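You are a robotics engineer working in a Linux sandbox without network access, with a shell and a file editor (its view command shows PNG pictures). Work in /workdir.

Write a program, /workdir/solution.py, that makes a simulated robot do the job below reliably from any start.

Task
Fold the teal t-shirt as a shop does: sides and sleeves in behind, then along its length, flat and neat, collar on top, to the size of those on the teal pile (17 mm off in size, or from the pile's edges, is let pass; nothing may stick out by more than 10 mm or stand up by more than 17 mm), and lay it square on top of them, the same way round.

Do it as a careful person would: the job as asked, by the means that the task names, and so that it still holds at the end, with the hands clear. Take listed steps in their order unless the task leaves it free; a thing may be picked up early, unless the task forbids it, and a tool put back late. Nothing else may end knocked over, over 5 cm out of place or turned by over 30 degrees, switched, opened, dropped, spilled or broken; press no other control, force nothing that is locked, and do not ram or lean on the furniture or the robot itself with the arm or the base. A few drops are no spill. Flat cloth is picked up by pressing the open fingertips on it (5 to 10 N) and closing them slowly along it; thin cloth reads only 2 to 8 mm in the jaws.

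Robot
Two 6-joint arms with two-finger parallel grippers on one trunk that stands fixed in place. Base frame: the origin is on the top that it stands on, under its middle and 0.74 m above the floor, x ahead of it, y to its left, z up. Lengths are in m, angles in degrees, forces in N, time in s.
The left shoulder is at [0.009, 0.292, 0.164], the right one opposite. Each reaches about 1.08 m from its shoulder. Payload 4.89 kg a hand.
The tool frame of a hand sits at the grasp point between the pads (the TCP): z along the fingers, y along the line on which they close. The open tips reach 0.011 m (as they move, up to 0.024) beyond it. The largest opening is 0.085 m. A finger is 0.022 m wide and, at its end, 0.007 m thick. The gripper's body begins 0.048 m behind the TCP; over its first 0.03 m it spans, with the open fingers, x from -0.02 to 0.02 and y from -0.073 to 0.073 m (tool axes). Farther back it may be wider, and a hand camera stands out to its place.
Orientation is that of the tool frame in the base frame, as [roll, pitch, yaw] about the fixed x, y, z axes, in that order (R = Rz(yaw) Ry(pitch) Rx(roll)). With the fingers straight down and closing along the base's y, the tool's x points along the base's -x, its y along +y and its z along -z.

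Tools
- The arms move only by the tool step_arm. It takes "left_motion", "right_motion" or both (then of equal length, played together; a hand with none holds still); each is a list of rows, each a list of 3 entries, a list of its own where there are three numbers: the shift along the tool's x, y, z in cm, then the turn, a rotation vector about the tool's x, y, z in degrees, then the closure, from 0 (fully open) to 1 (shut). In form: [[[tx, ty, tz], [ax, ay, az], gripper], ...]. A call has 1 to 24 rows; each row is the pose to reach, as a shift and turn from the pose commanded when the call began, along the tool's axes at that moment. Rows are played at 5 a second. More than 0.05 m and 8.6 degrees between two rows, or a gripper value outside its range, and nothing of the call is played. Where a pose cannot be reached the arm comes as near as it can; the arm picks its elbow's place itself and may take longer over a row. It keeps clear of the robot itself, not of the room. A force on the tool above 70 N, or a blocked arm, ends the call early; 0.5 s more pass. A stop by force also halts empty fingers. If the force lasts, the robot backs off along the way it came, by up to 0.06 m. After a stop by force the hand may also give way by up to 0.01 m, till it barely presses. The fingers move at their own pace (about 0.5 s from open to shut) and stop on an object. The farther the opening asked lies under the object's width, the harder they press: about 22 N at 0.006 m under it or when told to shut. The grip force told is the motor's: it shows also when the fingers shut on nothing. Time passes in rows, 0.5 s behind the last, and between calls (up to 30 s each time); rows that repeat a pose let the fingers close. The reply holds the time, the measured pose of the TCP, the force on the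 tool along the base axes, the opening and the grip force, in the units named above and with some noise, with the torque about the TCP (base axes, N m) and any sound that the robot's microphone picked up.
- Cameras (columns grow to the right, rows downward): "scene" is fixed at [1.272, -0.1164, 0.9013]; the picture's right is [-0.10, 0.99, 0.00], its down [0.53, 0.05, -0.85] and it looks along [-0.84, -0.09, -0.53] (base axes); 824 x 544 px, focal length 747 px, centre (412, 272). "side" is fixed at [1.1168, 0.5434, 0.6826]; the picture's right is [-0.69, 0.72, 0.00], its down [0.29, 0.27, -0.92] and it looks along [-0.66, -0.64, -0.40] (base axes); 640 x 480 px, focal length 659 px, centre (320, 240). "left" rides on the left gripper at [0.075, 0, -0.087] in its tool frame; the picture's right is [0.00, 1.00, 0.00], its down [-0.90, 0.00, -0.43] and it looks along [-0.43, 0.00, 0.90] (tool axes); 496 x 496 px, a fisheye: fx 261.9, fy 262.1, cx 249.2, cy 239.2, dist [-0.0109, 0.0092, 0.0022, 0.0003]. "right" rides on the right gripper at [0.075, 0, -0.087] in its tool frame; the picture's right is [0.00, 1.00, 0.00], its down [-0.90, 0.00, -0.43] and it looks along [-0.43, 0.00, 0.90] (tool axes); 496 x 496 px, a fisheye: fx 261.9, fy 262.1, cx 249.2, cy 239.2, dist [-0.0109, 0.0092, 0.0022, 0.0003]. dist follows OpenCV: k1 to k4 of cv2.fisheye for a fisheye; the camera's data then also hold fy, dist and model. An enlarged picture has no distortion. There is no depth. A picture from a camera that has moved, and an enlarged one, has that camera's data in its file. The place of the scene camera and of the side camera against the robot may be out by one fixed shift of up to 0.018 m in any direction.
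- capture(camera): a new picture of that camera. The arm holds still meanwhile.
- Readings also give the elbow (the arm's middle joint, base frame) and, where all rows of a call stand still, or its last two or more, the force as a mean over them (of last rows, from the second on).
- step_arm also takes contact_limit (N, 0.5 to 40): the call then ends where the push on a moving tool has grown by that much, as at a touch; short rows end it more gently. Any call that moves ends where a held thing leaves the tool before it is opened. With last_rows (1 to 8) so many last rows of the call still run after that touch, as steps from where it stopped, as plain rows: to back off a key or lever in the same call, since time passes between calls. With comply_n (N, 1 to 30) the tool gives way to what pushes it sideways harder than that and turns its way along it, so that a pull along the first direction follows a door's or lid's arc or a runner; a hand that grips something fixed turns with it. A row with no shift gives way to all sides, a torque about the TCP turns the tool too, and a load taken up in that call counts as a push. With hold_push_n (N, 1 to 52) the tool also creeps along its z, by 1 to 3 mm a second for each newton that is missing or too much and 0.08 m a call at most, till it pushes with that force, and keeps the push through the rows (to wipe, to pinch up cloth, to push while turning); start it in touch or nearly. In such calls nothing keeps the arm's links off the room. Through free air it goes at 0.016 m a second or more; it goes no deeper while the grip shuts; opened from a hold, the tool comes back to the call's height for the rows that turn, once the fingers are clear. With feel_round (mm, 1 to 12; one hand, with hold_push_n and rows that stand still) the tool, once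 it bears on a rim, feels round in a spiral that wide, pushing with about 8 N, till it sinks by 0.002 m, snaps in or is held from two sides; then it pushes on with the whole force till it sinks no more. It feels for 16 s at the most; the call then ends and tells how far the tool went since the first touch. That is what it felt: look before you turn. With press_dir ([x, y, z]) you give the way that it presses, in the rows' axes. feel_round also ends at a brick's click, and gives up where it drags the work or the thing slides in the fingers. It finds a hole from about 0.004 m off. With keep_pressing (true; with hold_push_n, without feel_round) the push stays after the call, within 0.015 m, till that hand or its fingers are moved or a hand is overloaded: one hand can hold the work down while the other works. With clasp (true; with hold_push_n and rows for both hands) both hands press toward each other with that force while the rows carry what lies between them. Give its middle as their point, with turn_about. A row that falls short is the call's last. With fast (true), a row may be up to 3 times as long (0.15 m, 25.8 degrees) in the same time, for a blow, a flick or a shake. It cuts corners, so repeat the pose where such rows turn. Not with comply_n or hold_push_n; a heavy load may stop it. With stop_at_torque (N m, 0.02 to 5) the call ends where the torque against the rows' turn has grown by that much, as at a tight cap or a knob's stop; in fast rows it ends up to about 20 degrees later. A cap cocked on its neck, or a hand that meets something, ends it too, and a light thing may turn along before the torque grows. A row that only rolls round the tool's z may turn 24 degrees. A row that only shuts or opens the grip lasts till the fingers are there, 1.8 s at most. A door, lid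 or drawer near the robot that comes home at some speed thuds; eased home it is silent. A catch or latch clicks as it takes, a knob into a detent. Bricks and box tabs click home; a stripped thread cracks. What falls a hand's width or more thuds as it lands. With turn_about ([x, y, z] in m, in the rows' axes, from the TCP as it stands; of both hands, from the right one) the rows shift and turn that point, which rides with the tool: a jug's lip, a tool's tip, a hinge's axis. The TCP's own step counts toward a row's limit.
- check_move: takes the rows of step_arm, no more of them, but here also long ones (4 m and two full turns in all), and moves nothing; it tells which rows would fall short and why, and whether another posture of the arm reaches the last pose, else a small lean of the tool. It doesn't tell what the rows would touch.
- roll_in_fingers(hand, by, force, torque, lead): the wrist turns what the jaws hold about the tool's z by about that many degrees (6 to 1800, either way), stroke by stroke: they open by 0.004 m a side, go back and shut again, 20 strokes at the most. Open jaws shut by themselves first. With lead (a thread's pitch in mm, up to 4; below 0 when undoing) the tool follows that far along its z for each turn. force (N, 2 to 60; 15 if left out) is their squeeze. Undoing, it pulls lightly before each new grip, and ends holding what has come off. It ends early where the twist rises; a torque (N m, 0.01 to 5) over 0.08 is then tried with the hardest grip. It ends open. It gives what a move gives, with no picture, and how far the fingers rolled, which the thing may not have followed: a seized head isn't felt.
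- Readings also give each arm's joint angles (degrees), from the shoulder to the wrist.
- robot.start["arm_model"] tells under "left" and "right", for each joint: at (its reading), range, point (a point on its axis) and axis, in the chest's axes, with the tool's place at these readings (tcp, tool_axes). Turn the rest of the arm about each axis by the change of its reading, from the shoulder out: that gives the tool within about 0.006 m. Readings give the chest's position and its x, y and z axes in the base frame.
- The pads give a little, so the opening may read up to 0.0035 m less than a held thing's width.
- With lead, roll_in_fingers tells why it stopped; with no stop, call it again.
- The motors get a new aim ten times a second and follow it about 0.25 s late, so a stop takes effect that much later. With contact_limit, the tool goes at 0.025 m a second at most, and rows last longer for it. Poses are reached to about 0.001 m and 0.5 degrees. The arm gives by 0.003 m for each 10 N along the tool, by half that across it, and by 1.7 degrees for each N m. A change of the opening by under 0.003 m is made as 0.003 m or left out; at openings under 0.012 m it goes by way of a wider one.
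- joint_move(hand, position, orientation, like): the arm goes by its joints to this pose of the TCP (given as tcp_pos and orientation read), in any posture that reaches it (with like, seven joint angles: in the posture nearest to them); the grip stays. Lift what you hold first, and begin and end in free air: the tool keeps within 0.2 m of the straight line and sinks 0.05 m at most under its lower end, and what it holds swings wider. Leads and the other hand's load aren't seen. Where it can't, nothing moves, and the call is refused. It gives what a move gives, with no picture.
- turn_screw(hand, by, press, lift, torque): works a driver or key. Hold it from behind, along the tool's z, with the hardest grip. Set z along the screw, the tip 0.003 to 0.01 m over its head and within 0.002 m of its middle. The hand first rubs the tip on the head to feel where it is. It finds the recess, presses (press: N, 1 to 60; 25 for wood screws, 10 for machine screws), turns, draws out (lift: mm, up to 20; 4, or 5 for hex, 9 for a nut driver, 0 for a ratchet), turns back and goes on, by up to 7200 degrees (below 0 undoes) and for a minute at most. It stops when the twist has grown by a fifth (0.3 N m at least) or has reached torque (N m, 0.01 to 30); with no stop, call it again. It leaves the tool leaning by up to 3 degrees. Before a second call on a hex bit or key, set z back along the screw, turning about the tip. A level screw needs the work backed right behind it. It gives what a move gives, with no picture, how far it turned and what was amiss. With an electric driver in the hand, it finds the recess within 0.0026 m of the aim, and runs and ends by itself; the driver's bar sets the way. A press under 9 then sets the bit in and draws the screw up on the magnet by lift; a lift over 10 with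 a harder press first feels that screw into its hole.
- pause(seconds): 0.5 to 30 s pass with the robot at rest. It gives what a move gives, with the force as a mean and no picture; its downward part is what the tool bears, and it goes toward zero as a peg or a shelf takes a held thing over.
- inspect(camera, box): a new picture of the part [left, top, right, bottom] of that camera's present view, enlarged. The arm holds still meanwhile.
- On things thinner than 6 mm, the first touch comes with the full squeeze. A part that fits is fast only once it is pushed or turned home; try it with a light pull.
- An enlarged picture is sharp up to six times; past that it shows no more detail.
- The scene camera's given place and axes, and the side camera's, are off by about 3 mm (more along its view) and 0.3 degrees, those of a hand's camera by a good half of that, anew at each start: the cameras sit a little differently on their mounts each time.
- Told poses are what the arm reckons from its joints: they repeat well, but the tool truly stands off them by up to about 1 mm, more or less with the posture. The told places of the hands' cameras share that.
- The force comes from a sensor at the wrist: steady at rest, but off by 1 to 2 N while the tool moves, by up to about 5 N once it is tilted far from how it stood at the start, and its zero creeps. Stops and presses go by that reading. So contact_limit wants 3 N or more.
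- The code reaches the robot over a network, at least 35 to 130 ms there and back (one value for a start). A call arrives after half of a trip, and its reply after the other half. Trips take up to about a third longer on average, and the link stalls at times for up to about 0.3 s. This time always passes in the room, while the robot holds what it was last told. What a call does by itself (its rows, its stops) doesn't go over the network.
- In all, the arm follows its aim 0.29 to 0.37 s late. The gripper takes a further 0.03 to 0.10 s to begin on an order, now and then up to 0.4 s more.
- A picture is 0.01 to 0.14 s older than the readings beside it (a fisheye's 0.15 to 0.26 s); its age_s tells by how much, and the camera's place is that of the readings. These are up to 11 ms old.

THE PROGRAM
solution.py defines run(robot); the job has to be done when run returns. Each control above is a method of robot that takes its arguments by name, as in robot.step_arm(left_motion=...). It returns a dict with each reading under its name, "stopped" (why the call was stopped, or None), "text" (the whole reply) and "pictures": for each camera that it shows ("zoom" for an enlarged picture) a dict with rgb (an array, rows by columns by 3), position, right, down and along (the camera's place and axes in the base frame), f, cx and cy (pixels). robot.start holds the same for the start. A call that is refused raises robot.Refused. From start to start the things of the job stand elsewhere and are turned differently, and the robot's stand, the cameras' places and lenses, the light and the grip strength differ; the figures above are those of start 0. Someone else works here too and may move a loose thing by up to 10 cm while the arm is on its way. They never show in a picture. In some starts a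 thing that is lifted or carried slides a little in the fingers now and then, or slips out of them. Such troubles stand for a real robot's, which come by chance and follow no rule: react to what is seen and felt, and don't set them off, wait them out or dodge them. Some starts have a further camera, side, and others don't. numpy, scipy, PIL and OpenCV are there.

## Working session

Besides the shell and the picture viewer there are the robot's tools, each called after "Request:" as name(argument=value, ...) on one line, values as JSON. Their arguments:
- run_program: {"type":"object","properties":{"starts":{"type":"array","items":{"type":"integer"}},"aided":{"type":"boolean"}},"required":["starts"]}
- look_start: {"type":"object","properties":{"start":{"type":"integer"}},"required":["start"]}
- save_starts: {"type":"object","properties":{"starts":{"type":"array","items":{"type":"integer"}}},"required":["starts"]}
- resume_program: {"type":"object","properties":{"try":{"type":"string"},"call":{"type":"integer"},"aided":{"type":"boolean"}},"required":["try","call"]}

Start 0 reads:
clock: 0.0
left_tcp_pos: [0.5556, 0.077, 0.3444]
left_orientation: [180.0, 0.0, 180.0]
left_contact_force: [0.0, 0.0, 0.0]
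left_moment: [0.0, 0.0, 0.0]
left_gripper_width: 0.0851
left_finger_force: 0.1
left_joint angles: [21.8, 13.0, 0.0, 75.8, 88.8, 90.0, 21.8]
left_elbow: [0.146, 0.3782, 0.5779]
right_tcp_pos: [0.5836, -0.4593, 0.3474]
right_orientation: [180.0, 0.1, 179.9]
right_contact_force: [0.0, 0.0, 0.0]
right_moment: [0.0, 0.0, 0.0]
right_gripper_width: 0.0851
right_finger_force: 0.1
right_joint angles: [-19.1, 2.1, 0.0, 87.8, 90.0, 90.0, -19.0]
right_elbow: [0.0771, -0.419, 0.589]
chest position: [-0.0, 0.0001, 0.164]
chest axes: [[1.0, -0.0002, 0.0], [0.0002, 1.0, 0.0], [0.0, 0.0, 1.0]]
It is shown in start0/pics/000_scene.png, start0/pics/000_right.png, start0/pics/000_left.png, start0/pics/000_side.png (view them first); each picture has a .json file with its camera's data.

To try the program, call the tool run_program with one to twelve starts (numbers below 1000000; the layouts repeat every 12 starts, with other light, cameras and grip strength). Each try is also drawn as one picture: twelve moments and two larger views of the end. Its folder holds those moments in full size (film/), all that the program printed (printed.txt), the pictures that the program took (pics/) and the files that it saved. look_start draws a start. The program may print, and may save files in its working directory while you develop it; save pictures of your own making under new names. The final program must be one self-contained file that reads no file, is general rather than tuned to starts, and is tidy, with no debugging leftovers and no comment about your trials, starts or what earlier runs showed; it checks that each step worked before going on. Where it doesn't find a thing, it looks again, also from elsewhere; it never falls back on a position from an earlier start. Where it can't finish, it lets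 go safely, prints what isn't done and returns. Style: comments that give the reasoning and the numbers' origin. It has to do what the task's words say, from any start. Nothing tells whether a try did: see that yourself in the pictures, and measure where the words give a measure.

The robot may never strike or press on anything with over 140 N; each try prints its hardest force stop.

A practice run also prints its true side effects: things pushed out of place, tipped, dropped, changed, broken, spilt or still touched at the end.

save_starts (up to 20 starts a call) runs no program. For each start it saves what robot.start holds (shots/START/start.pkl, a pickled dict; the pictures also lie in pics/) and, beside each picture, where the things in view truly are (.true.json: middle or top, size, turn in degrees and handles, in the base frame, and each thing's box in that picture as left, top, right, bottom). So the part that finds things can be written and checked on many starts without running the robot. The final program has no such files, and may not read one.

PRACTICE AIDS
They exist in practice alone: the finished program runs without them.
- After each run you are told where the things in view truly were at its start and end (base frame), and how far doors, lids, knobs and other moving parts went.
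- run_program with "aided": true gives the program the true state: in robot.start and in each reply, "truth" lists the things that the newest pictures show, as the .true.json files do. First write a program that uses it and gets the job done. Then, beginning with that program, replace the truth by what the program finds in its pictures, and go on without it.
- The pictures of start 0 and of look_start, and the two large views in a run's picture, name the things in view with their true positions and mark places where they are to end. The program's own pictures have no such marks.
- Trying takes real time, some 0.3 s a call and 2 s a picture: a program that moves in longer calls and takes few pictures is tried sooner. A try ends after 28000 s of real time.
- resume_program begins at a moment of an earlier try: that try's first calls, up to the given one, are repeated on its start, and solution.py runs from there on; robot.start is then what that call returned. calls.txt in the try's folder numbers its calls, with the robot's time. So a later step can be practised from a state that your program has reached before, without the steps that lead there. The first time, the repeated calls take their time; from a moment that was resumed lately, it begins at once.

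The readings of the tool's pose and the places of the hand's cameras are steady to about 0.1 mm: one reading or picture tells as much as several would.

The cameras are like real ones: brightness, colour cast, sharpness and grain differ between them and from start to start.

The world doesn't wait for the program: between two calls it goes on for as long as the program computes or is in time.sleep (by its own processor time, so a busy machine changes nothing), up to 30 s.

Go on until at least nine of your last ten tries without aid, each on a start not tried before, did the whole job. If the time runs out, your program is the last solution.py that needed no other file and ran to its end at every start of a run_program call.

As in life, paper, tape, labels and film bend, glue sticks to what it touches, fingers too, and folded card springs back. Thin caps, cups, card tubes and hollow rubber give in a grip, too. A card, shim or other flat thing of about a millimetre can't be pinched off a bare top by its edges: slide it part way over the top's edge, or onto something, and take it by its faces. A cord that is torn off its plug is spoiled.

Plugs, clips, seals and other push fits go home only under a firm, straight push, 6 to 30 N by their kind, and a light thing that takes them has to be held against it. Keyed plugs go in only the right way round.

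```bash
cd /workdir; ls -laR . | head -50; cat start0/pics/*.json; nproc; free -g; python3 -V
```

```text
.:
total 16
drwxr-xr-x  4 agent agent 4096 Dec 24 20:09 .
drwxr-xr-x 22 root  root  4096 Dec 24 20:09 ..
drwxr-xr-x  2 agent agent 4096 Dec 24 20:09 pics
drwxr-xr-x  3 agent agent 4096 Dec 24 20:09 start0

./pics:
total 8
drwxr-xr-x 2 agent agent 4096 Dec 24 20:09 .
drwxr-xr-x 4 agent agent 4096 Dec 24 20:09 ..

./start0:
total 12
drwxr-xr-x 3 agent agent 4096 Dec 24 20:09 .
drwxr-xr-x 4 agent agent 4096 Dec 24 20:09 ..
drwxr-xr-x 2 agent agent 4096 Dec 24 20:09 pics

./start0/pics:
total 1440
drwxr-xr-x 2 agent agent   4096 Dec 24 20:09 .
drwxr-xr-x 3 agent agent   4096 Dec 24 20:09 ..
-rw-r--r-- 1 agent agent    272 Jan  1  1970 000_left.json
-rw-r--r-- 1 agent agent 294658 Jan  1  1970 000_left.png
-rw-r--r-- 1 agent agent    272 Jan  1  1970 000_right.json
-rw-r--r-- 1 agent agent 286833 Jan  1  1970 000_right.png
-rw-r--r-- 1 agent agent    196 Jan  1  1970 000_scene.json
-rw-r--r-- 1 agent agent 489845 Jan  1  1970 000_scene.png
-rw-r--r-- 1 agent agent    197 Jan  1  1970 000_side.json
-rw-r--r-- 1 agent agent 368921 Jan  1  1970 000_side.png
{"position": [0.4791, 0.0769, 0.4315], "right": [-0.0006, 1.0, -0.0001], "down": [0.9021, 0.0006, 0.4314], "along": [0.4314, 0.0001, -0.9021], "f": 261.9, "cx": 249.2, "cy": 239.2, "fy": 262.1, "dist": [-0.0109, 0.0092, 0.0022, 0.0003], "model": "fisheye", "age_s": 0.181}{"position": [0.5103, -0.4586, 0.4329], "right": [0.0005, 1.0, 0.0003], "down": [0.9018, -0.0006, 0.4322], "along": [0.4322, 0.0001, -0.9018], "f": 261.9, "cx": 249.2, "cy": 239.2, "fy": 262.1, "dist": [-0.0109, 0.0092, 0.0022, 0.0003], "model": "fisheye", "age_s": 0.206}{"position": [1.272, -0.1164, 0.9013], "right": [-0.1014, 0.9948, 0.0], "down": [0.528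, 0.0538, -0.8476], "along": [-0.8432, -0.086, -0.5307], "f": 747.3, "cx": 412.0, "cy": 272.0, "age_s": 0.075}{"position": [1.1168, 0.5434, 0.6826], "right": [-0.6924, 0.7215, 0.0], "down": [0.2862, 0.2747, -0.918], "along": [-0.6623, -0.6356, -0.3967], "f": 659.4, "cx": 320.0, "cy": 240.0, "age_s": 0.083}2
               total        used        free      shared  buff/cache   available
Mem:               3           0           3           0           0           3
Swap:              0           0           0
Python 3.13.15
```

View /workdir/start0/pics/000_scene.png

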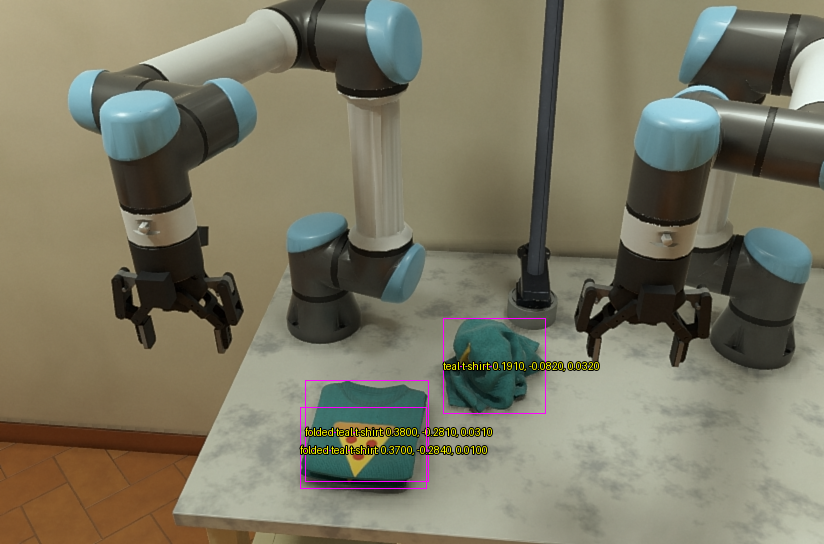

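View /workdir/start0/pics/000_side.png

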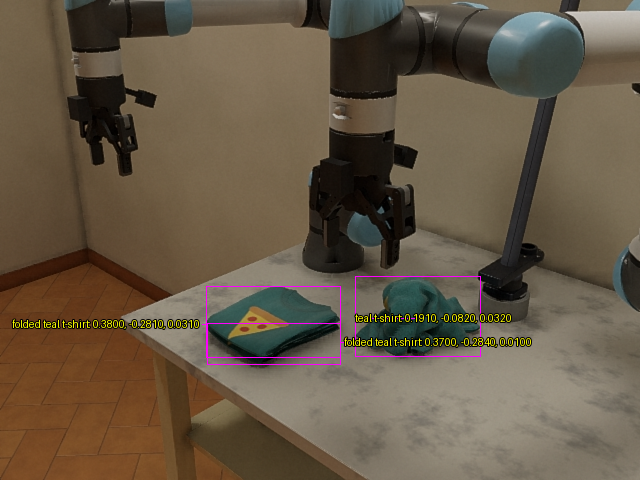

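View /workdir/start0/pics/000_left.png

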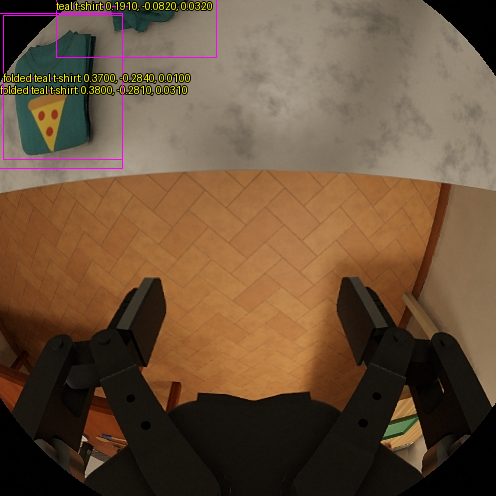

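View /workdir/start0/pics/000_right.png

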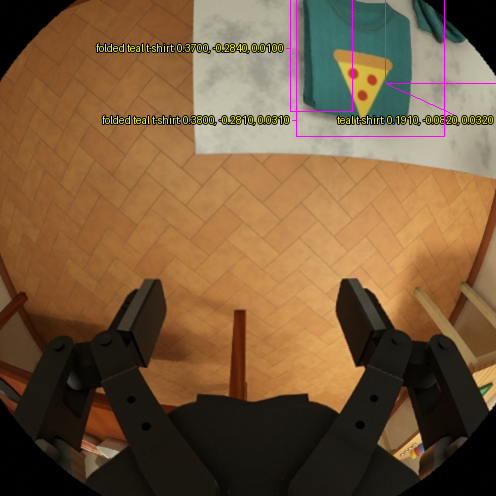

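Request:
save_starts(starts=[0,1,2,3,4,5,6,7,8,9,10,11,12,13,14,15,16,17,18,19])

```text
shots/0: start.pkl, pics/000_scene.true.json, pics/000_right.true.json, pics/000_left.true.json, pics/000_side.true.json
shots/1: start.pkl, pics/000_scene.true.json, pics/000_right.true.json, pics/000_left.true.json, pics/000_side.true.json
shots/2: start.pkl, pics/000_scene.true.json, pics/000_right.true.json, pics/000_left.true.json, pics/000_side.true.json
shots/3: start.pkl, pics/000_scene.true.json, pics/000_right.true.json, pics/000_left.true.json, pics/000_side.true.json
shots/4: start.pkl, pics/000_scene.true.json, pics/000_right.true.json, pics/000_left.true.json, pics/000_side.true.json
shots/5: start.pkl, pics/000_scene.true.json, pics/000_right.true.json, pics/000_left.true.json, pics/000_side.true.json
shots/6: start.pkl, pics/000_scene.true.json, pics/000_right.true.json, pics/000_left.true.json, pics/000_side.true.json
shots/7: start.pkl, pics/000_scene.true.json, pics/000_right.true.json, pics/000_left.true.json, pics/000_side.true.json
shots/8: start.pkl, pics/000_scene.true.json, pics/000_right.true.json, pics/000_left.true.json, pics/000_side.true.json
shots/9: start.pkl, pics/000_scene.true.json, pics/000_right.true.json, pics/000_left.true.json, pics/000_side.true.json
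shots/10: start.pkl, pics/000_scene.true.json, pics/000_right.true.json, pics/000_left.true.json, pics/000_side.true.json
shots/11: start.pkl, pics/000_scene.true.json, pics/000_right.true.json, pics/000_left.true.json, pics/000_side.true.json
shots/12: start.pkl, pics/000_scene.true.json, pics/000_right.true.json, pics/000_left.true.json, pics/000_side.true.json
shots/13: start.pkl, pics/000_scene.true.json, pics/000_right.true.json, pics/000_left.true.json, pics/000_side.true.json
shots/14: start.pkl, pics/000_scene.true.json, pics/000_right.true.json, pics/000_left.true.json, pics/000_side.true.json
shots/15: start.pkl, pics/000_scene.true.json, pics/000_right.true.json, pics/000_left.true.json, pics/000_side.true.json
shots/16: start.pkl, pics/000_scene.true.json, pics/000_right.true.json, pics/000_left.true.json, pics/000_side.true.json
shots/17: start.pkl, pics/000_scene.true.json, pics/000_right.true.json, pics/000_left.true.json, pics/000_side.true.json
shots/18: start.pkl, pics/000_scene.true.json, pics/000_right.true.json, pics/000_left.true.json, pics/000_side.true.json
shots/19: start.pkl, pics/000_scene.true.json, pics/000_right.true.json, pics/000_left.true.json, pics/000_side.true.json
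```

```bash
cd /workdir; ls shots/0 shots/0/pics; cat shots/0/pics/000_scene.true.json; echo; python3 -c "
import pickle,pprint
d=pickle.load(open('shots/0/start.pkl','rb'))
for k,v in d.items():
    if k=='pictures':
        for c,p in v.items(): print(c,{a:(b if a!='rgb' else b.shape) for a,b in p.items()})
    else: print(k, ':'); pprint.pprint(v,width=200)
"; pip list 2>/dev/null; which gcc g++ cc clang
```

```text
shots/0:
pics
start.pkl

shots/0/pics:
000_left.json
000_left.png
000_left.true.json
000_right.json
000_right.png
000_right.true.json
000_scene.json
000_scene.png
000_scene.true.json
000_side.json
000_side.png
000_side.true.json
{"time_s": 0.0, "things": [{"name": "teal t-shirt", "centre": [0.191, -0.082, 0.032], "corners": [[0.291, -0.052, 0.011], [0.108, 0.011, 0.012], [0.08, -0.097, 0.006], [0.29, -0.152, 0.004]], "top_z": 0.108, "own_corners": [[0.268, -0.042, 0.002], [0.2, -0.083, 0.002], [0.115, -0.002, 0.001], [0.268, -0.136, 0.001]], "lies_open": 0.21, "neck": [0.097, -0.083, 0.002], "box": [443, 318, 545, 413]}, {"name": "folded teal t-shirt", "centre": [0.38, -0.281, 0.031], "size": [0.189, 0.229, 0.021], "yaw": 90.0, "tilt": 0, "foot_top_z": [0.021, 0.042], "box": [305, 380, 428, 481]}, {"name": "folded teal t-shirt", "centre": [0.37, -0.284, 0.01], "size": [0.189, 0.229, 0.021], "yaw": 87.0, "tilt": 0, "foot_top_z": [-0.002, 0.022], "box": [300, 407, 426, 488]}]}
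stopped :
None
text :
('clock: 0.0\n'
 'left_tcp_pos: [0.5556, 0.077, 0.3444]\n'
 'left_orientation: [180.0, 0.0, 180.0]\n'
 'left_contact_force: [0.0, 0.0, 0.0]\n'
 'left_moment: [0.0, 0.0, 0.0]\n'
 'left_gripper_width: 0.0851\n'
 'left_finger_force: 0.1\n'
 'left_joint angles: [21.8, 13.0, 0.0, 75.8, 88.8, 90.0, 21.8]\n'
 'left_elbow: [0.146, 0.3782, 0.5779]\n'
 'right_tcp_pos: [0.5836, -0.4593, 0.3474]\n'
 'right_orientation: [180.0, 0.1, 179.9]\n'
 'right_contact_force: [0.0, 0.0, 0.0]\n'
 'right_moment: [0.0, 0.0, 0.0]\n'
 'right_gripper_width: 0.0851\n'
 'right_finger_force: 0.1\n'
 'right_joint angles: [-19.1, 2.1, 0.0, 87.8, 90.0, 90.0, -19.0]\n'
 'right_elbow: [0.0771, -0.419, 0.589]\n'
 'chest position: [-0.0, 0.0001, 0.164]\n'
 'chest axes: [[1.0, -0.0002, 0.0], [0.0002, 1.0, 0.0], [0.0, 0.0, 1.0]]')
clock :
0.0
left_tcp_pos :
[0.5556, 0.077, 0.3444]
left_orientation :
[180.0, 0.0, 180.0]
left_contact_force :
[0.0, 0.0, 0.0]
left_moment :
[0.0, 0.0, 0.0]
left_gripper_width :
0.0851
left_finger_force :
0.1
left_joint angles :
[21.8, 13.0, 0.0, 75.8, 88.8, 90.0, 21.8]
left_elbow :
[0.146, 0.3782, 0.5779]
right_tcp_pos :
[0.5836, -0.4593, 0.3474]
right_orientation :
[180.0, 0.1, 179.9]
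right_contact_force :
[0.0, 0.0, 0.0]
right_moment :
[0.0, 0.0, 0.0]
right_gripper_width :
0.0851
right_finger_force :
0.1
right_joint angles :
[-19.1, 2.1, 0.0, 87.8, 90.0, 90.0, -19.0]
right_elbow :
[0.0771, -0.419, 0.589]
chest position :
[-0.0, 0.0001, 0.164]
chest axes :
[[1.0, -0.0002, 0.0], [0.0002, 1.0, 0.0], [0.0, 0.0, 1.0]]
scene {'position': array([ 1.272 , -0.1164,  0.9013]), 'right': array([-0.1014,  0.9948,  0.    ]), 'down': array([ 0.528 ,  0.0538, -0.8476]), 'along': array([-0.8432, -0.086 , -0.5307]), 'f': 747.3, 'cx': 412.0, 'cy': 272.0, 'age_s': 0.075, 'rgb': (544, 824, 3)}
right {'position': array([ 0.5103, -0.4586,  0.4329]), 'right': array([5.e-04, 1.e+00, 3.e-04]), 'down': array([ 9.018e-01, -6.000e-04,  4.322e-01]), 'along': array([ 4.322e-01,  1.000e-04, -9.018e-01]), 'f': 261.9, 'cx': 249.2, 'cy': 239.2, 'fy': 262.1, 'dist': array([-0.0109,  0.0092,  0.0022,  0.0003]), 'model': 'fisheye', 'age_s': 0.206, 'rgb': (496, 496, 3)}
left {'position': array([0.4791, 0.0769, 0.4315]), 'right': array([-6.e-04,  1.e+00, -1.e-04]), 'down': array([9.021e-01, 6.000e-04, 4.314e-01]), 'along': array([ 4.314e-01,  1.000e-04, -9.021e-01]), 'f': 261.9, 'cx': 249.2, 'cy': 239.2, 'fy': 262.1, 'dist': array([-0.0109,  0.0092,  0.0022,  0.0003]), 'model': 'fisheye', 'age_s': 0.181, 'rgb': (496, 496, 3)}
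side {'position': array([1.1168, 0.5434, 0.6826]), 'right': array([-0.6924,  0.7215,  0.    ]), 'down': array([ 0.2862,  0.2747, -0.918 ]), 'along': array([-0.6623, -0.6356, -0.3967]), 'f': 659.4, 'cx': 320.0, 'cy': 240.0, 'age_s': 0.083, 'rgb': (480, 640, 3)}
arm_model :
{'left': {'at': [21.83, 12.99, 0.0, 75.79, 88.8, 90.0, 21.82],
          'axis': [[0.0, 0.0, -1.0], [0.3718, 0.9283, 0.0], [0.0, 0.0, 0.0], [0.3718, 0.9283, 0.0], [-0.3718, -0.9283, 0.0], [0.9283, -0.3718, 0.0004], [-0.0003, 0.0002, 1.0]],
          'point': [[0.06, 0.42, 0.0], [0.0087, 0.2919, 0.0], [0.0087, 0.2919, 0.0], [0.146, 0.378, 0.4142], [0.5099, 0.2323, 0.4225], [0.4627, 0.1144, 0.4225], [0.5555, 0.0772, 0.3226]],
          'range': [[-170.0, 170.0], [-95.0, 112.0], [0.0, 0.0], [2.0, 164.0], [-66.0, 273.0], [-170.0, 170.0], [-175.0, 175.0]],
          'slides': [False, False, False, False, False, False, False],
          'tcp': [0.5556, 0.0772, 0.1805],
          'tool_axes': [[-1.0, 0.0001, -0.0003], [0.0001, 1.0, -0.0002], [0.0003, -0.0002, -1.0]]},
 'right': {'at': [-19.09, 2.1, 0.0, 87.8, 89.97, 89.96, -19.02],
           'axis': [[0.0, 0.0, 1.0], [0.327, 0.945, 0.0], [0.0, 0.0, 0.0], [0.327, 0.945, 0.0], [-0.327, -0.945, 0.0], [-0.945, 0.327, -0.0011], [0.0012, 0.0003, -1.0]],
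           'point': [[0.06, -0.42, 0.0], [0.1051, -0.2896, 0.0], [0.1051, -0.2896, 0.0], [0.077, -0.4185, 0.4248], [0.4475, -0.5467, 0.4254], [0.489, -0.4267, 0.4254], [0.5836, -0.4593, 0.3255]],
           'range': [[-170.0, 170.0], [-95.0, 112.0], [0.0, 0.0], [2.0, 164.0], [-66.0, 273.0], [-170.0, 170.0], [-175.0, 175.0]],
           'slides': [False, False, False, False, False, False, False],
           'tcp': [0.5838, -0.4593, 0.1834],
           'tool_axes': [[-1.0, 0.0012, -0.0012], [0.0012, 1.0, 0.0003], [0.0012, 0.0003, -1.0]]}}which: no gcc in (/usr/local/sbin:/usr/local/bin:/usr/sbin:/usr/bin:/sbin:/bin)
which: no g++ in (/usr/local/sbin:/usr/local/bin:/usr/sbin:/usr/bin:/sbin:/bin)
which: no cc in (/usr/local/sbin:/usr/local/bin:/usr/sbin:/usr/bin:/sbin:/bin)
which: no clang in (/usr/local/sbin:/usr/local/bin:/usr/sbin:/usr/bin:/sbin:/bin)
```

```bash
cd /workdir; mkdir -p tmp; python3 -c "
import pickle,json,numpy as np,cv2
ims=[]
for s in range(20):
    d=pickle.load(open(f'shots/{s}/start.pkl','rb'))
    p=d['pictures']['scene']
    print(s,list(d['pictures']),p['position'],p['f'],p['rgb'].shape,d['left_tcp_pos'],d['right_tcp_pos'],d['chest position'], d['arm_model']['left'].get('tcp') if isinstance(d['arm_model']['left'],dict) else '')
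    t=json.load(open(f'shots/{s}/pics/000_scene.true.json'))
    print('   ',t)
    im=cv2.resize(p['rgb'][:,:,::-1],(618,408),interpolation=cv2.INTER_AREA)
    cv2.putText(im,str(s),(5,25),0,1,(0,0,255),2)
    ims.append(im)
cv2.imwrite('tmp/a.png',np.vstack([np.hstack(ims[i*3:i*3+3]) for i in range(4)]))
cv2.imwrite('tmp/b.png',np.vstack([np.hstack(ims[12+i*3:12+i*3+3]) for i in range(2)]))
"
```

```text
0 ['scene', 'right', 'left', 'side'] [ 1.272  -0.1164  0.9013] 747.3 (544, 824, 3) [0.5556, 0.077, 0.3444] [0.5836, -0.4593, 0.3474] [-0.0, 0.0001, 0.164] [0.5556, 0.0772, 0.1805]
    {'time_s': 0.0, 'things': [{'name': 'teal t-shirt', 'centre': [0.191, -0.082, 0.032], 'corners': [[0.291, -0.052, 0.011], [0.108, 0.011, 0.012], [0.08, -0.097, 0.006], [0.29, -0.152, 0.004]], 'top_z': 0.108, 'own_corners': [[0.268, -0.042, 0.002], [0.2, -0.083, 0.002], [0.115, -0.002, 0.001], [0.268, -0.136, 0.001]], 'lies_open': 0.21, 'neck': [0.097, -0.083, 0.002], 'box': [443, 318, 545, 413]}, {'name': 'folded teal t-shirt', 'centre': [0.38, -0.281, 0.031], 'size': [0.189, 0.229, 0.021], 'yaw': 90.0, 'tilt': 0, 'foot_top_z': [0.021, 0.042], 'box': [305, 380, 428, 481]}, {'name': 'folded teal t-shirt', 'centre': [0.37, -0.284, 0.01], 'size': [0.189, 0.229, 0.021], 'yaw': 87.0, 'tilt': 0, 'foot_top_z': [-0.002, 0.022], 'box': [300, 407, 426, 488]}]}
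1 ['scene', 'right', 'left', 'side'] [ 0.8692 -0.3509  0.7107] 690.4 (544, 824, 3) [0.4678, 0.0801, 0.3527] [0.5648, -0.3662, 0.286] [0.0003, 0.0001, 0.1639] [0.4678, 0.0801, 0.1887]
    {'time_s': 0.0, 'things': [{'name': 'teal t-shirt', 'centre': [0.229, -0.058, 0.032], 'corners': [[0.324, -0.016, 0.011], [0.135, 0.025, 0.012], [0.12, -0.086, 0.006], [0.336, -0.115, 0.004]], 'top_z': 0.108, 'own_corners': [[0.301, -0.009, 0.002], [0.238, -0.058, 0.002], [0.144, 0.012, 0.001], [0.312, -0.102, 0.001]], 'lies_open': 0.2, 'neck': [0.136, -0.07, 0.002], 'box': [331, 268, 451, 399]}, {'name': 'folded teal t-shirt', 'centre': [0.381, -0.301, 0.031], 'size': [0.189, 0.229, 0.021], 'yaw': 95.0, 'tilt': 0, 'foot_top_z': [0.021, 0.042], 'box': [166, 386, 361, 544]}, {'name': 'folded teal t-shirt', 'centre': [0.369, -0.308, 0.01], 'size': [0.189, 0.229, 0.021], 'yaw': 92.0, 'tilt': 0, 'foot_top_z': [-0.002, 0.022], 'box': [162, 488, 352, 544]}]}
2 ['scene', 'right', 'left', 'side'] [ 0.9043 -0.3353  0.6267] 747.3 (544, 824, 3) [0.4644, 0.0971, 0.3611] [0.5416, -0.3228, 0.3162] [0.0003, -0.0001, 0.164] [0.4645, 0.0971, 0.1972]
    {'time_s': 0.0, 'things': [{'name': 'teal t-shirt', 'centre': [0.245, -0.008, 0.032], 'corners': [[0.347, -0.03, 0.011], [0.218, 0.114, 0.012], [0.141, 0.033, 0.006], [0.298, -0.117, 0.004]], 'top_z': 0.108, 'own_corners': [[0.332, -0.01, 0.002], [0.253, -0.013, 0.002], [0.217, 0.098, 0.001], [0.287, -0.092, 0.001]], 'lies_open': 0.21, 'neck': [0.163, 0.037, 0.002], 'box': [349, 323, 497, 464]}, {'name': 'folded teal t-shirt', 'centre': [0.304, -0.369, 0.031], 'size': [0.189, 0.229, 0.021], 'yaw': 90.0, 'tilt': 0, 'foot_top_z': [0.021, 0.042], 'box': [21, 431, 227, 544]}, {'name': 'folded teal t-shirt', 'centre': [0.294, -0.372, 0.01], 'size': [0.189, 0.229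, 0.021], 'yaw': 88.0, 'tilt': 0, 'foot_top_z': [-0.002, 0.022], 'box': [24, 518, 27, 544]}]}
3 ['scene', 'right', 'left', 'side'] [ 0.8677 -0.254   0.594 ] 747.3 (544, 824, 3) [0.383, -0.0643, 0.3273] [0.3802, -0.4809, 0.3698] [0.0, -0.0002, 0.1639] [0.3831, -0.0644, 0.1631]
    {'time_s': 0.0, 'things': [{'name': 'teal t-shirt', 'centre': [0.238, -0.172, 0.032], 'corners': [[0.338, -0.203, 0.011], [0.222, -0.048, 0.012], [0.138, -0.121, 0.006], [0.281, -0.285, 0.004]], 'top_z': 0.108, 'own_corners': [[0.325, -0.182, 0.002], [0.245, -0.178, 0.002], [0.221, -0.063, 0.001], [0.272, -0.259, 0.001]], 'lies_open': 0.21, 'neck': [0.16, -0.119, 0.002], 'box': [402, 354, 616, 517]}, {'name': 'folded teal t-shirt', 'centre': [0.363, -0.465, 0.031], 'size': [0.189, 0.229, 0.021], 'yaw': 88.0, 'tilt': 0, 'foot_top_z': [0.021, 0.042], 'box': [102, 430, 323, 544]}, {'name': 'folded teal t-shirt', 'centre': [0.353, -0.466, 0.01], 'size': [0.189, 0.229, 0.021], 'yaw': 85.0, 'tilt': 0, 'foot_top_z': [-0.002, 0.022], 'box': [291, 465, 322, 541]}]}
4 ['scene', 'right', 'left', 'side'] [ 0.553  -0.1276  0.8213] 747.3 (544, 824, 3) [0.5347, 0.5942, 0.2994] [0.3861, 0.0433, 0.3528] [0.0, -0.0001, 0.1642] [0.5346, 0.5942, 0.1354]
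    {'time_s': 0.0, 'things': [{'name': 'teal t-shirt', 'centre': [0.284, 0.384, 0.032], 'corners': [[0.181, 0.371, 0.011], [0.35, 0.277, 0.012], [0.397, 0.379, 0.006], [0.199, 0.469, 0.004]], 'top_z': 0.108, 'own_corners': [[0.202, 0.357, 0.002], [0.276, 0.386, 0.002], [0.346, 0.292, 0.001], [0.218, 0.449, 0.001]], 'lies_open': 0.2, 'neck': [0.377, 0.368, 0.002], 'box': [425, 257, 548, 414]}, {'name': 'folded teal t-shirt', 'centre': [0.252, 0.621, 0.031], 'size': [0.189, 0.229, 0.021], 'yaw': -94.0, 'tilt': 0, 'foot_top_z': [0.021, 0.042], 'box': [451, 142, 625, 271]}, {'name': 'folded teal t-shirt', 'centre': [0.262, 0.62, 0.01], 'size': [0.189, 0.229, 0.021], 'yaw': -96.0, 'tilt': 0, 'foot_top_z': [-0.002, 0.022], 'box': [456, 200, 627, 279]}]}
5 ['scene', 'right', 'left', 'side'] [ 0.949  -0.5024  1.0776] 747.3 (544, 824, 3) [0.4663, -0.0891, 0.2672] [0.4157, -0.5277, 0.2735] [-0.0, 0.0001, 0.1638] [0.4663, -0.089, 0.1033]
    {'time_s': 0.0, 'things': [{'name': 'teal t-shirt', 'centre': [0.15, -0.22, 0.032], 'corners': [[0.247, -0.257, 0.011], [0.141, -0.095, 0.012], [0.053, -0.163, 0.006], [0.185, -0.335, 0.004]], 'top_z': 0.107, 'own_corners': [[0.235, -0.235, 0.002], [0.156, -0.226, 0.002], [0.139, -0.11, 0.001], [0.178, -0.309, 0.001]], 'lies_open': 0.21, 'neck': [0.075, -0.163, 0.002], 'box': [347, 272, 464, 371]}, {'name': 'folded teal t-shirt', 'centre': [0.315, -0.534, 0.031], 'size': [0.189, 0.229, 0.021], 'yaw': 83.0, 'tilt': 0, 'foot_top_z': [0.021, 0.042], 'box': [187, 387, 312, 518]}, {'name': 'folded teal t-shirt', 'centre': [0.305, -0.53, 0.01], 'size': [0.189, 0.229, 0.021], 'yaw': 80.0, 'tilt': 0, 'foot_top_z': [-0.002, 0.022], 'box': [188, 433, 306, 520]}]}
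6 ['scene', 'right', 'left', 'side'] [0.844  0.0936 0.7366] 747.3 (544, 824, 3) [0.5167, 0.2171, 0.3522] [0.5248, -0.197, 0.3321] [0.0, -0.0002, 0.1639] [0.5167, 0.2171, 0.1882]
    {'time_s': 0.0, 'things': [{'name': 'teal t-shirt', 'centre': [0.19, -0.072, 0.032], 'corners': [[0.292, -0.057, 0.011], [0.121, 0.033, 0.012], [0.077, -0.07, 0.006], [0.276, -0.152, 0.008]], 'top_z': 0.108, 'own_corners': [[0.272, -0.044, 0.002], [0.198, -0.075, 0.001], [0.126, 0.018, 0.001], [0.257, -0.136, 0.001]], 'lies_open': 0.2, 'neck': [0.097, -0.059, 0.002], 'box': [321, 305, 484, 445]}, {'name': 'folded teal t-shirt', 'centre': [0.277, -0.248, 0.031], 'size': [0.189, 0.229, 0.021], 'yaw': 119.0, 'tilt': 0, 'foot_top_z': [0.021, 0.042], 'box': [169, 331, 329, 479]}, {'name': 'folded teal t-shirt', 'centre': [0.271, -0.252, 0.01], 'size': [0.189, 0.229, 0.021], 'yaw': 116.0, 'tilt': 0, 'foot_top_z': [-0.002, 0.022], 'box': [168, 388, 321, 486]}]}
7 ['scene', 'right', 'left', 'side'] [-0.1789  0.7503  0.6128] 747.3 (544, 824, 3) [0.3986, 0.549, 0.3029] [0.472, 0.0468, 0.3039] [0.0002, 0.0003, 0.1641] [0.3986, 0.5491, 0.1387]
    {'time_s': 0.0, 'things': [{'name': 'teal t-shirt', 'centre': [0.311, 0.309, 0.032], 'corners': [[0.208, 0.321, 0.011], [0.35, 0.19, 0.012], [0.419, 0.279, 0.006], [0.248, 0.413, 0.004]], 'top_z': 0.108, 'own_corners': [[0.224, 0.303, 0.002], [0.303, 0.314, 0.002], [0.349, 0.206, 0.001], [0.261, 0.389, 0.001]], 'lies_open': 0.2, 'neck': [0.397, 0.273, 0.002], 'box': [333, 355, 453, 515]}, {'name': 'folded teal t-shirt', 'centre': [0.264, 0.654, 0.031], 'size': [0.189, 0.229, 0.021], 'yaw': -84.0, 'tilt': 0, 'foot_top_z': [0.021, 0.042], 'box': [109, 516, 203, 544]}, {'name': 'folded teal t-shirt', 'centre': [0.276, 0.663, 0.01], 'size': [0.189, 0.229, 0.021], 'yaw':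 -87.0, 'tilt': 0, 'foot_top_z': [-0.002, 0.022]}]}
8 ['scene', 'right', 'left', 'side'] [0.8056 0.0232 0.8155] 710.2 (544, 824, 3) [0.5455, 0.1317, 0.3184] [0.4719, -0.3807, 0.3302] [0.0, -0.0001, 0.164] [0.5454, 0.1318, 0.1544]
    {'time_s': 0.0, 'things': [{'name': 'teal t-shirt', 'centre': [0.225, -0.084, 0.032], 'corners': [[0.328, -0.081, 0.011], [0.169, 0.029, 0.012], [0.113, -0.068, 0.006], [0.301, -0.177, 0.004]], 'top_z': 0.108, 'own_corners': [[0.309, -0.065, 0.002], [0.233, -0.087, 0.002], [0.172, 0.013, 0.001], [0.285, -0.155, 0.001]], 'lies_open': 0.21, 'neck': [0.134, -0.059, 0.002], 'box': [410, 244, 583, 379]}, {'name': 'folded teal t-shirt', 'centre': [0.377, -0.329, 0.031], 'size': [0.189, 0.229, 0.021], 'yaw': 82.0, 'tilt': 0, 'foot_top_z': [0.021, 0.042], 'box': [181, 267, 376, 432]}, {'name': 'folded teal t-shirt', 'centre': [0.367, -0.325, 0.01], 'size': [0.189, 0.229, 0.021], 'yaw': 80.0, 'tilt': 0, 'foot_top_z': [-0.002, 0.022], 'box': [211, 325, 375, 435]}]}
9 ['scene', 'right', 'left', 'side'] [0.1504 0.7306 0.6179] 747.3 (544, 824, 3) [0.5625, 0.2551, 0.3] [0.5052, -0.2431, 0.2624] [0.0002, 0.0001, 0.164] [0.5625, 0.2552, 0.136]
    {'time_s': 0.0, 'things': [{'name': 'teal t-shirt', 'centre': [0.232, 0.043, 0.032], 'corners': [[0.128, 0.032, 0.011], [0.296, -0.064, 0.012], [0.344, 0.037, 0.006], [0.159, 0.125, 0.008]], 'top_z': 0.108, 'own_corners': [[0.149, 0.018, 0.002], [0.223, 0.047, 0.002], [0.292, -0.049, 0.001], [0.166, 0.109, 0.001]], 'lies_open': 0.21, 'neck': [0.324, 0.027, 0.002], 'box': [481, 355, 664, 480]}, {'name': 'folded teal t-shirt', 'centre': [0.214, 0.226, 0.031], 'size': [0.189, 0.229, 0.021], 'yaw': -74.0, 'tilt': 0, 'foot_top_z': [0.021, 0.042], 'box': [444, 463, 674, 544]}]}
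10 ['scene', 'right', 'left', 'side'] [ 0.9528 -0.0654  0.6696] 747.3 (544, 824, 3) [0.55, 0.2843, 0.3496] [0.5216, -0.2069, 0.2701] [0.0, -0.0001, 0.164] [0.5497, 0.2844, 0.1854]
    {'time_s': 0.0, 'things': [{'name': 'teal t-shirt', 'centre': [0.296, -0.044, 0.032], 'corners': [[0.4, -0.049, 0.011], [0.249, 0.073, 0.012], [0.186, -0.02, 0.006], [0.365, -0.143, 0.004]], 'top_z': 0.108, 'own_corners': [[0.382, -0.032, 0.002], [0.304, -0.047, 0.002], [0.251, 0.057, 0.001], [0.35, -0.12, 0.001]], 'lies_open': 0.21, 'neck': [0.207, -0.012, 0.002], 'box': [223, 360, 395, 519]}, {'name': 'folded teal t-shirt', 'centre': [0.284, -0.27, 0.031], 'size': [0.189, 0.229, 0.021], 'yaw': 107.0, 'tilt': 0, 'foot_top_z': [0.021, 0.042], 'box': [15, 394, 204, 544]}, {'name': 'folded teal t-shirt', 'centre': [0.275, -0.282, 0.01], 'size': [0.189, 0.229, 0.021], 'yaw': 104.0, 'tilt': 0, 'foot_top_z': [-0.002, 0.022], 'box': [12, 469, 196, 544]}]}
11 ['scene', 'right', 'left', 'side'] [0.9083 0.1741 0.7045] 726.2 (544, 824, 3) [0.6001, 0.1631, 0.2833] [0.5308, -0.3208, 0.2839] [0.0001, -0.0001, 0.164] [0.6002, 0.1629, 0.1194]
    {'time_s': 0.0, 'things': [{'name': 'teal t-shirt', 'centre': [0.242, -0.009, 0.032], 'corners': [[0.337, -0.052, 0.011], [0.242, 0.116, 0.012], [0.149, 0.053, 0.006], [0.271, -0.127, 0.004]], 'top_z': 0.108, 'own_corners': [[0.327, -0.03, 0.002], [0.248, -0.016, 0.002], [0.238, 0.101, 0.001], [0.265, -0.1, 0.001]], 'lies_open': 0.2, 'neck': [0.171, 0.052, 0.002], 'box': [455, 274, 605, 399]}, {'name': 'folded teal t-shirt', 'centre': [0.38, -0.338, 0.031], 'size': [0.189, 0.229, 0.021], 'yaw': 80.0, 'tilt': 0, 'foot_top_z': [0.021, 0.042], 'box': [180, 251, 375, 386]}, {'name': 'folded teal t-shirt', 'centre': [0.37, -0.336, 0.01], 'size': [0.189, 0.229, 0.021],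 'yaw': 77.0, 'tilt': 0, 'foot_top_z': [-0.002, 0.022], 'box': [191, 313, 375, 392]}]}
12 ['scene', 'right', 'left', 'side'] [ 0.9687 -0.2125  0.7568] 714.1 (544, 824, 3) [0.6395, 0.1003, 0.2722] [0.5836, -0.427, 0.3573] [0.0001, -0.0001, 0.1641] [0.6396, 0.1002, 0.1082]
    {'time_s': 0.0, 'things': [{'name': 'teal t-shirt', 'centre': [0.191, -0.082, 0.032], 'corners': [[0.291, -0.052, 0.011], [0.108, 0.011, 0.012], [0.08, -0.097, 0.006], [0.29, -0.152, 0.004]], 'top_z': 0.108, 'own_corners': [[0.268, -0.042, 0.002], [0.2, -0.083, 0.002], [0.115, -0.002, 0.001], [0.268, -0.136, 0.001]], 'lies_open': 0.21, 'neck': [0.097, -0.083, 0.002], 'box': [394, 273, 515, 395]}, {'name': 'folded teal t-shirt', 'centre': [0.38, -0.281, 0.031], 'size': [0.189, 0.229, 0.021], 'yaw': 90.0, 'tilt': 0, 'foot_top_z': [0.021, 0.042], 'box': [243, 371, 392, 520]}, {'name': 'folded teal t-shirt', 'centre': [0.37, -0.284, 0.01], 'size': [0.189, 0.229, 0.021], 'yaw': 87.0, 'tilt': 0, 'foot_top_z': [-0.002, 0.022], 'box': [238, 421, 383, 525]}]}
13 ['scene', 'right', 'left', 'side'] [ 0.9128 -0.0428  0.8702] 721.9 (544, 824, 3) [0.5422, 0.1439, 0.3213] [0.6755, -0.4368, 0.2822] [0.0, 0.0001, 0.1639] [0.542, 0.144, 0.1574]
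    {'time_s': 0.0, 'things': [{'name': 'teal t-shirt', 'centre': [0.229, -0.058, 0.032], 'corners': [[0.324, -0.016, 0.011], [0.135, 0.025, 0.012], [0.12, -0.086, 0.006], [0.336, -0.115, 0.004]], 'top_z': 0.108, 'own_corners': [[0.301, -0.009, 0.002], [0.238, -0.058, 0.002], [0.144, 0.012, 0.001], [0.312, -0.102, 0.001]], 'lies_open': 0.2, 'neck': [0.136, -0.07, 0.002], 'box': [473, 279, 601, 410]}, {'name': 'folded teal t-shirt', 'centre': [0.381, -0.301, 0.031], 'size': [0.189, 0.229, 0.021], 'yaw': 95.0, 'tilt': 0, 'foot_top_z': [0.021, 0.042], 'box': [261, 315, 418, 459]}, {'name': 'folded teal t-shirt', 'centre': [0.369, -0.308, 0.01], 'size': [0.189, 0.229, 0.021], 'yaw': 92.0, 'tilt': 0, 'foot_top_z': [-0.002, 0.022], 'box': [258, 350, 417, 464]}]}
14 ['scene', 'right', 'left', 'side'] [0.2832 0.3188 0.8563] 740.5 (544, 824, 3) [0.5565, 0.0734, 0.3088] [0.5177, -0.3868, 0.3489] [-0.0001, 0.0, 0.1638] [0.5566, 0.0735, 0.1447]
    {'time_s': 0.0, 'things': [{'name': 'teal t-shirt', 'centre': [0.245, -0.008, 0.032], 'corners': [[0.347, -0.03, 0.011], [0.218, 0.114, 0.012], [0.141, 0.033, 0.006], [0.298, -0.117, 0.004]], 'top_z': 0.108, 'own_corners': [[0.332, -0.01, 0.002], [0.253, -0.013, 0.002], [0.217, 0.098, 0.001], [0.287, -0.092, 0.001]], 'lies_open': 0.21, 'neck': [0.163, 0.037, 0.002], 'box': [358, 417, 539, 544]}, {'name': 'folded teal t-shirt', 'centre': [0.304, -0.369, 0.031], 'size': [0.189, 0.229, 0.021], 'yaw': 90.0, 'tilt': 0, 'foot_top_z': [0.021, 0.042], 'box': [324, 201, 482, 305]}, {'name': 'folded teal t-shirt', 'centre': [0.294, -0.372, 0.01], 'size': [0.189, 0.229, 0.021], 'yaw': 88.0, 'tilt': 0, 'foot_top_z': [-0.002, 0.022], 'box': [330, 215, 483, 313]}]}
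15 ['scene', 'right', 'left', 'side'] [ 0.9244 -0.4852  0.6715] 747.3 (544, 824, 3) [0.5583, -0.0534, 0.3155] [0.3999, -0.5069, 0.3032] [-0.0002, 0.0002, 0.1642] [0.5583, -0.0534, 0.1515]
    {'time_s': 0.0, 'things': [{'name': 'teal t-shirt', 'centre': [0.238, -0.172, 0.032], 'corners': [[0.338, -0.203, 0.011], [0.222, -0.048, 0.012], [0.138, -0.121, 0.006], [0.281, -0.285, 0.004]], 'top_z': 0.108, 'own_corners': [[0.325, -0.182, 0.002], [0.245, -0.178, 0.002], [0.221, -0.063, 0.001], [0.272, -0.259, 0.001]], 'lies_open': 0.21, 'neck': [0.16, -0.119, 0.002], 'box': [353, 346, 501, 483]}, {'name': 'folded teal t-shirt', 'centre': [0.363, -0.465, 0.031], 'size': [0.189, 0.229, 0.021], 'yaw': 88.0, 'tilt': 0, 'foot_top_z': [0.021, 0.042], 'box': [118, 471, 305, 544]}, {'name': 'folded teal t-shirt', 'centre': [0.353, -0.466, 0.01], 'size': [0.189, 0.229, 0.021], 'yaw': 85.0, 'tilt': 0, 'foot_top_z': [-0.002, 0.022]}]}
16 ['scene', 'right', 'left', 'side'] [0.0189 0.8405 0.5834] 747.3 (544, 824, 3) [0.4153, 0.5001, 0.2814] [0.4748, 0.0043, 0.2629] [0.0001, -0.0001, 0.1641] [0.4153, 0.5002, 0.1173]
    {'time_s': 0.0, 'things': [{'name': 'teal t-shirt', 'centre': [0.284, 0.384, 0.032], 'corners': [[0.181, 0.371, 0.011], [0.35, 0.277, 0.012], [0.397, 0.379, 0.006], [0.199, 0.469, 0.004]], 'top_z': 0.108, 'own_corners': [[0.202, 0.357, 0.002], [0.276, 0.386, 0.002], [0.346, 0.292, 0.001], [0.218, 0.449, 0.001]], 'lies_open': 0.2, 'neck': [0.377, 0.368, 0.002], 'box': [376, 378, 562, 544]}, {'name': 'folded teal t-shirt', 'centre': [0.252, 0.621, 0.031], 'size': [0.189, 0.229, 0.021], 'yaw': -94.0, 'tilt': 0, 'foot_top_z': [0.021, 0.042], 'box': [271, 517, 366, 544]}, {'name': 'folded teal t-shirt', 'centre': [0.262, 0.62, 0.01], 'size': [0.189, 0.229, 0.021], 'yaw': -96.0, 'tilt':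 0, 'foot_top_z': [-0.002, 0.022]}]}
17 ['scene', 'right', 'left', 'side'] [ 0.8358 -0.469   0.6581] 747.3 (544, 824, 3) [0.4651, -0.0942, 0.3158] [0.3693, -0.4779, 0.2766] [0.0001, -0.0001, 0.164] [0.4653, -0.0943, 0.1519]
    {'time_s': 0.0, 'things': [{'name': 'teal t-shirt', 'centre': [0.15, -0.22, 0.032], 'corners': [[0.247, -0.257, 0.011], [0.141, -0.095, 0.012], [0.053, -0.163, 0.006], [0.185, -0.335, 0.004]], 'top_z': 0.107, 'own_corners': [[0.235, -0.235, 0.002], [0.156, -0.226, 0.002], [0.139, -0.11, 0.001], [0.178, -0.309, 0.001]], 'lies_open': 0.21, 'neck': [0.075, -0.163, 0.002], 'box': [285, 335, 452, 475]}, {'name': 'folded teal t-shirt', 'centre': [0.315, -0.534, 0.031], 'size': [0.189, 0.229, 0.021], 'yaw': 83.0, 'tilt': 0, 'foot_top_z': [0.021, 0.042], 'box': [19, 493, 210, 544]}, {'name': 'folded teal t-shirt', 'centre': [0.305, -0.53, 0.01], 'size': [0.189, 0.229, 0.021], 'yaw': 80.0, 'tilt': 0, 'foot_top_z': [-0.002, 0.022]}]}
18 ['scene', 'right', 'left', 'side'] [ 0.7817 -0.1569  0.9094] 542.5 (544, 824, 3) [0.5046, 0.2453, 0.3498] [0.6013, -0.3007, 0.3324] [-0.0001, -0.0, 0.1641] [0.5045, 0.2455, 0.1857]
    {'time_s': 0.0, 'things': [{'name': 'teal t-shirt', 'centre': [0.19, -0.072, 0.032], 'corners': [[0.292, -0.057, 0.011], [0.121, 0.033, 0.012], [0.077, -0.07, 0.006], [0.276, -0.152, 0.008]], 'top_z': 0.108, 'own_corners': [[0.272, -0.044, 0.002], [0.198, -0.075, 0.001], [0.126, 0.018, 0.001], [0.257, -0.136, 0.001]], 'lies_open': 0.2, 'neck': [0.097, -0.059, 0.002], 'box': [289, 222, 381, 328]}, {'name': 'folded teal t-shirt', 'centre': [0.277, -0.248, 0.031], 'size': [0.189, 0.229, 0.021], 'yaw': 119.0, 'tilt': 0, 'foot_top_z': [0.021, 0.042], 'box': [183, 281, 330, 409]}]}
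19 ['scene', 'right', 'left', 'side'] [ 0.3342 -0.311   0.6907] 747.3 (544, 824, 3) [0.4154, 0.4422, 0.3576] [0.4743, 0.0145, 0.2688] [0.0001, -0.0002, 0.1638] [0.4155, 0.4421, 0.1935]
    {'time_s': 0.0, 'things': [{'name': 'teal t-shirt', 'centre': [0.311, 0.309, 0.032], 'corners': [[0.208, 0.321, 0.011], [0.35, 0.19, 0.012], [0.419, 0.279, 0.006], [0.248, 0.413, 0.004]], 'top_z': 0.108, 'own_corners': [[0.224, 0.303, 0.002], [0.303, 0.314, 0.002], [0.349, 0.206, 0.001], [0.261, 0.389, 0.001]], 'lies_open': 0.2, 'neck': [0.397, 0.273, 0.002], 'box': [458, 345, 608, 432]}, {'name': 'folded teal t-shirt', 'centre': [0.264, 0.654, 0.031], 'size': [0.189, 0.229, 0.021], 'yaw': -84.0, 'tilt': 0, 'foot_top_z': [0.021, 0.042], 'box': [469, 209, 592, 290]}, {'name': 'folded teal t-shirt', 'centre': [0.276, 0.663, 0.01], 'size': [0.189, 0.229, 0.021], 'yaw': -87.0, 'tilt': 0, 'foot_top_z': [-0.002, 0.022], 'box': [471, 272, 594, 301]}]}
```

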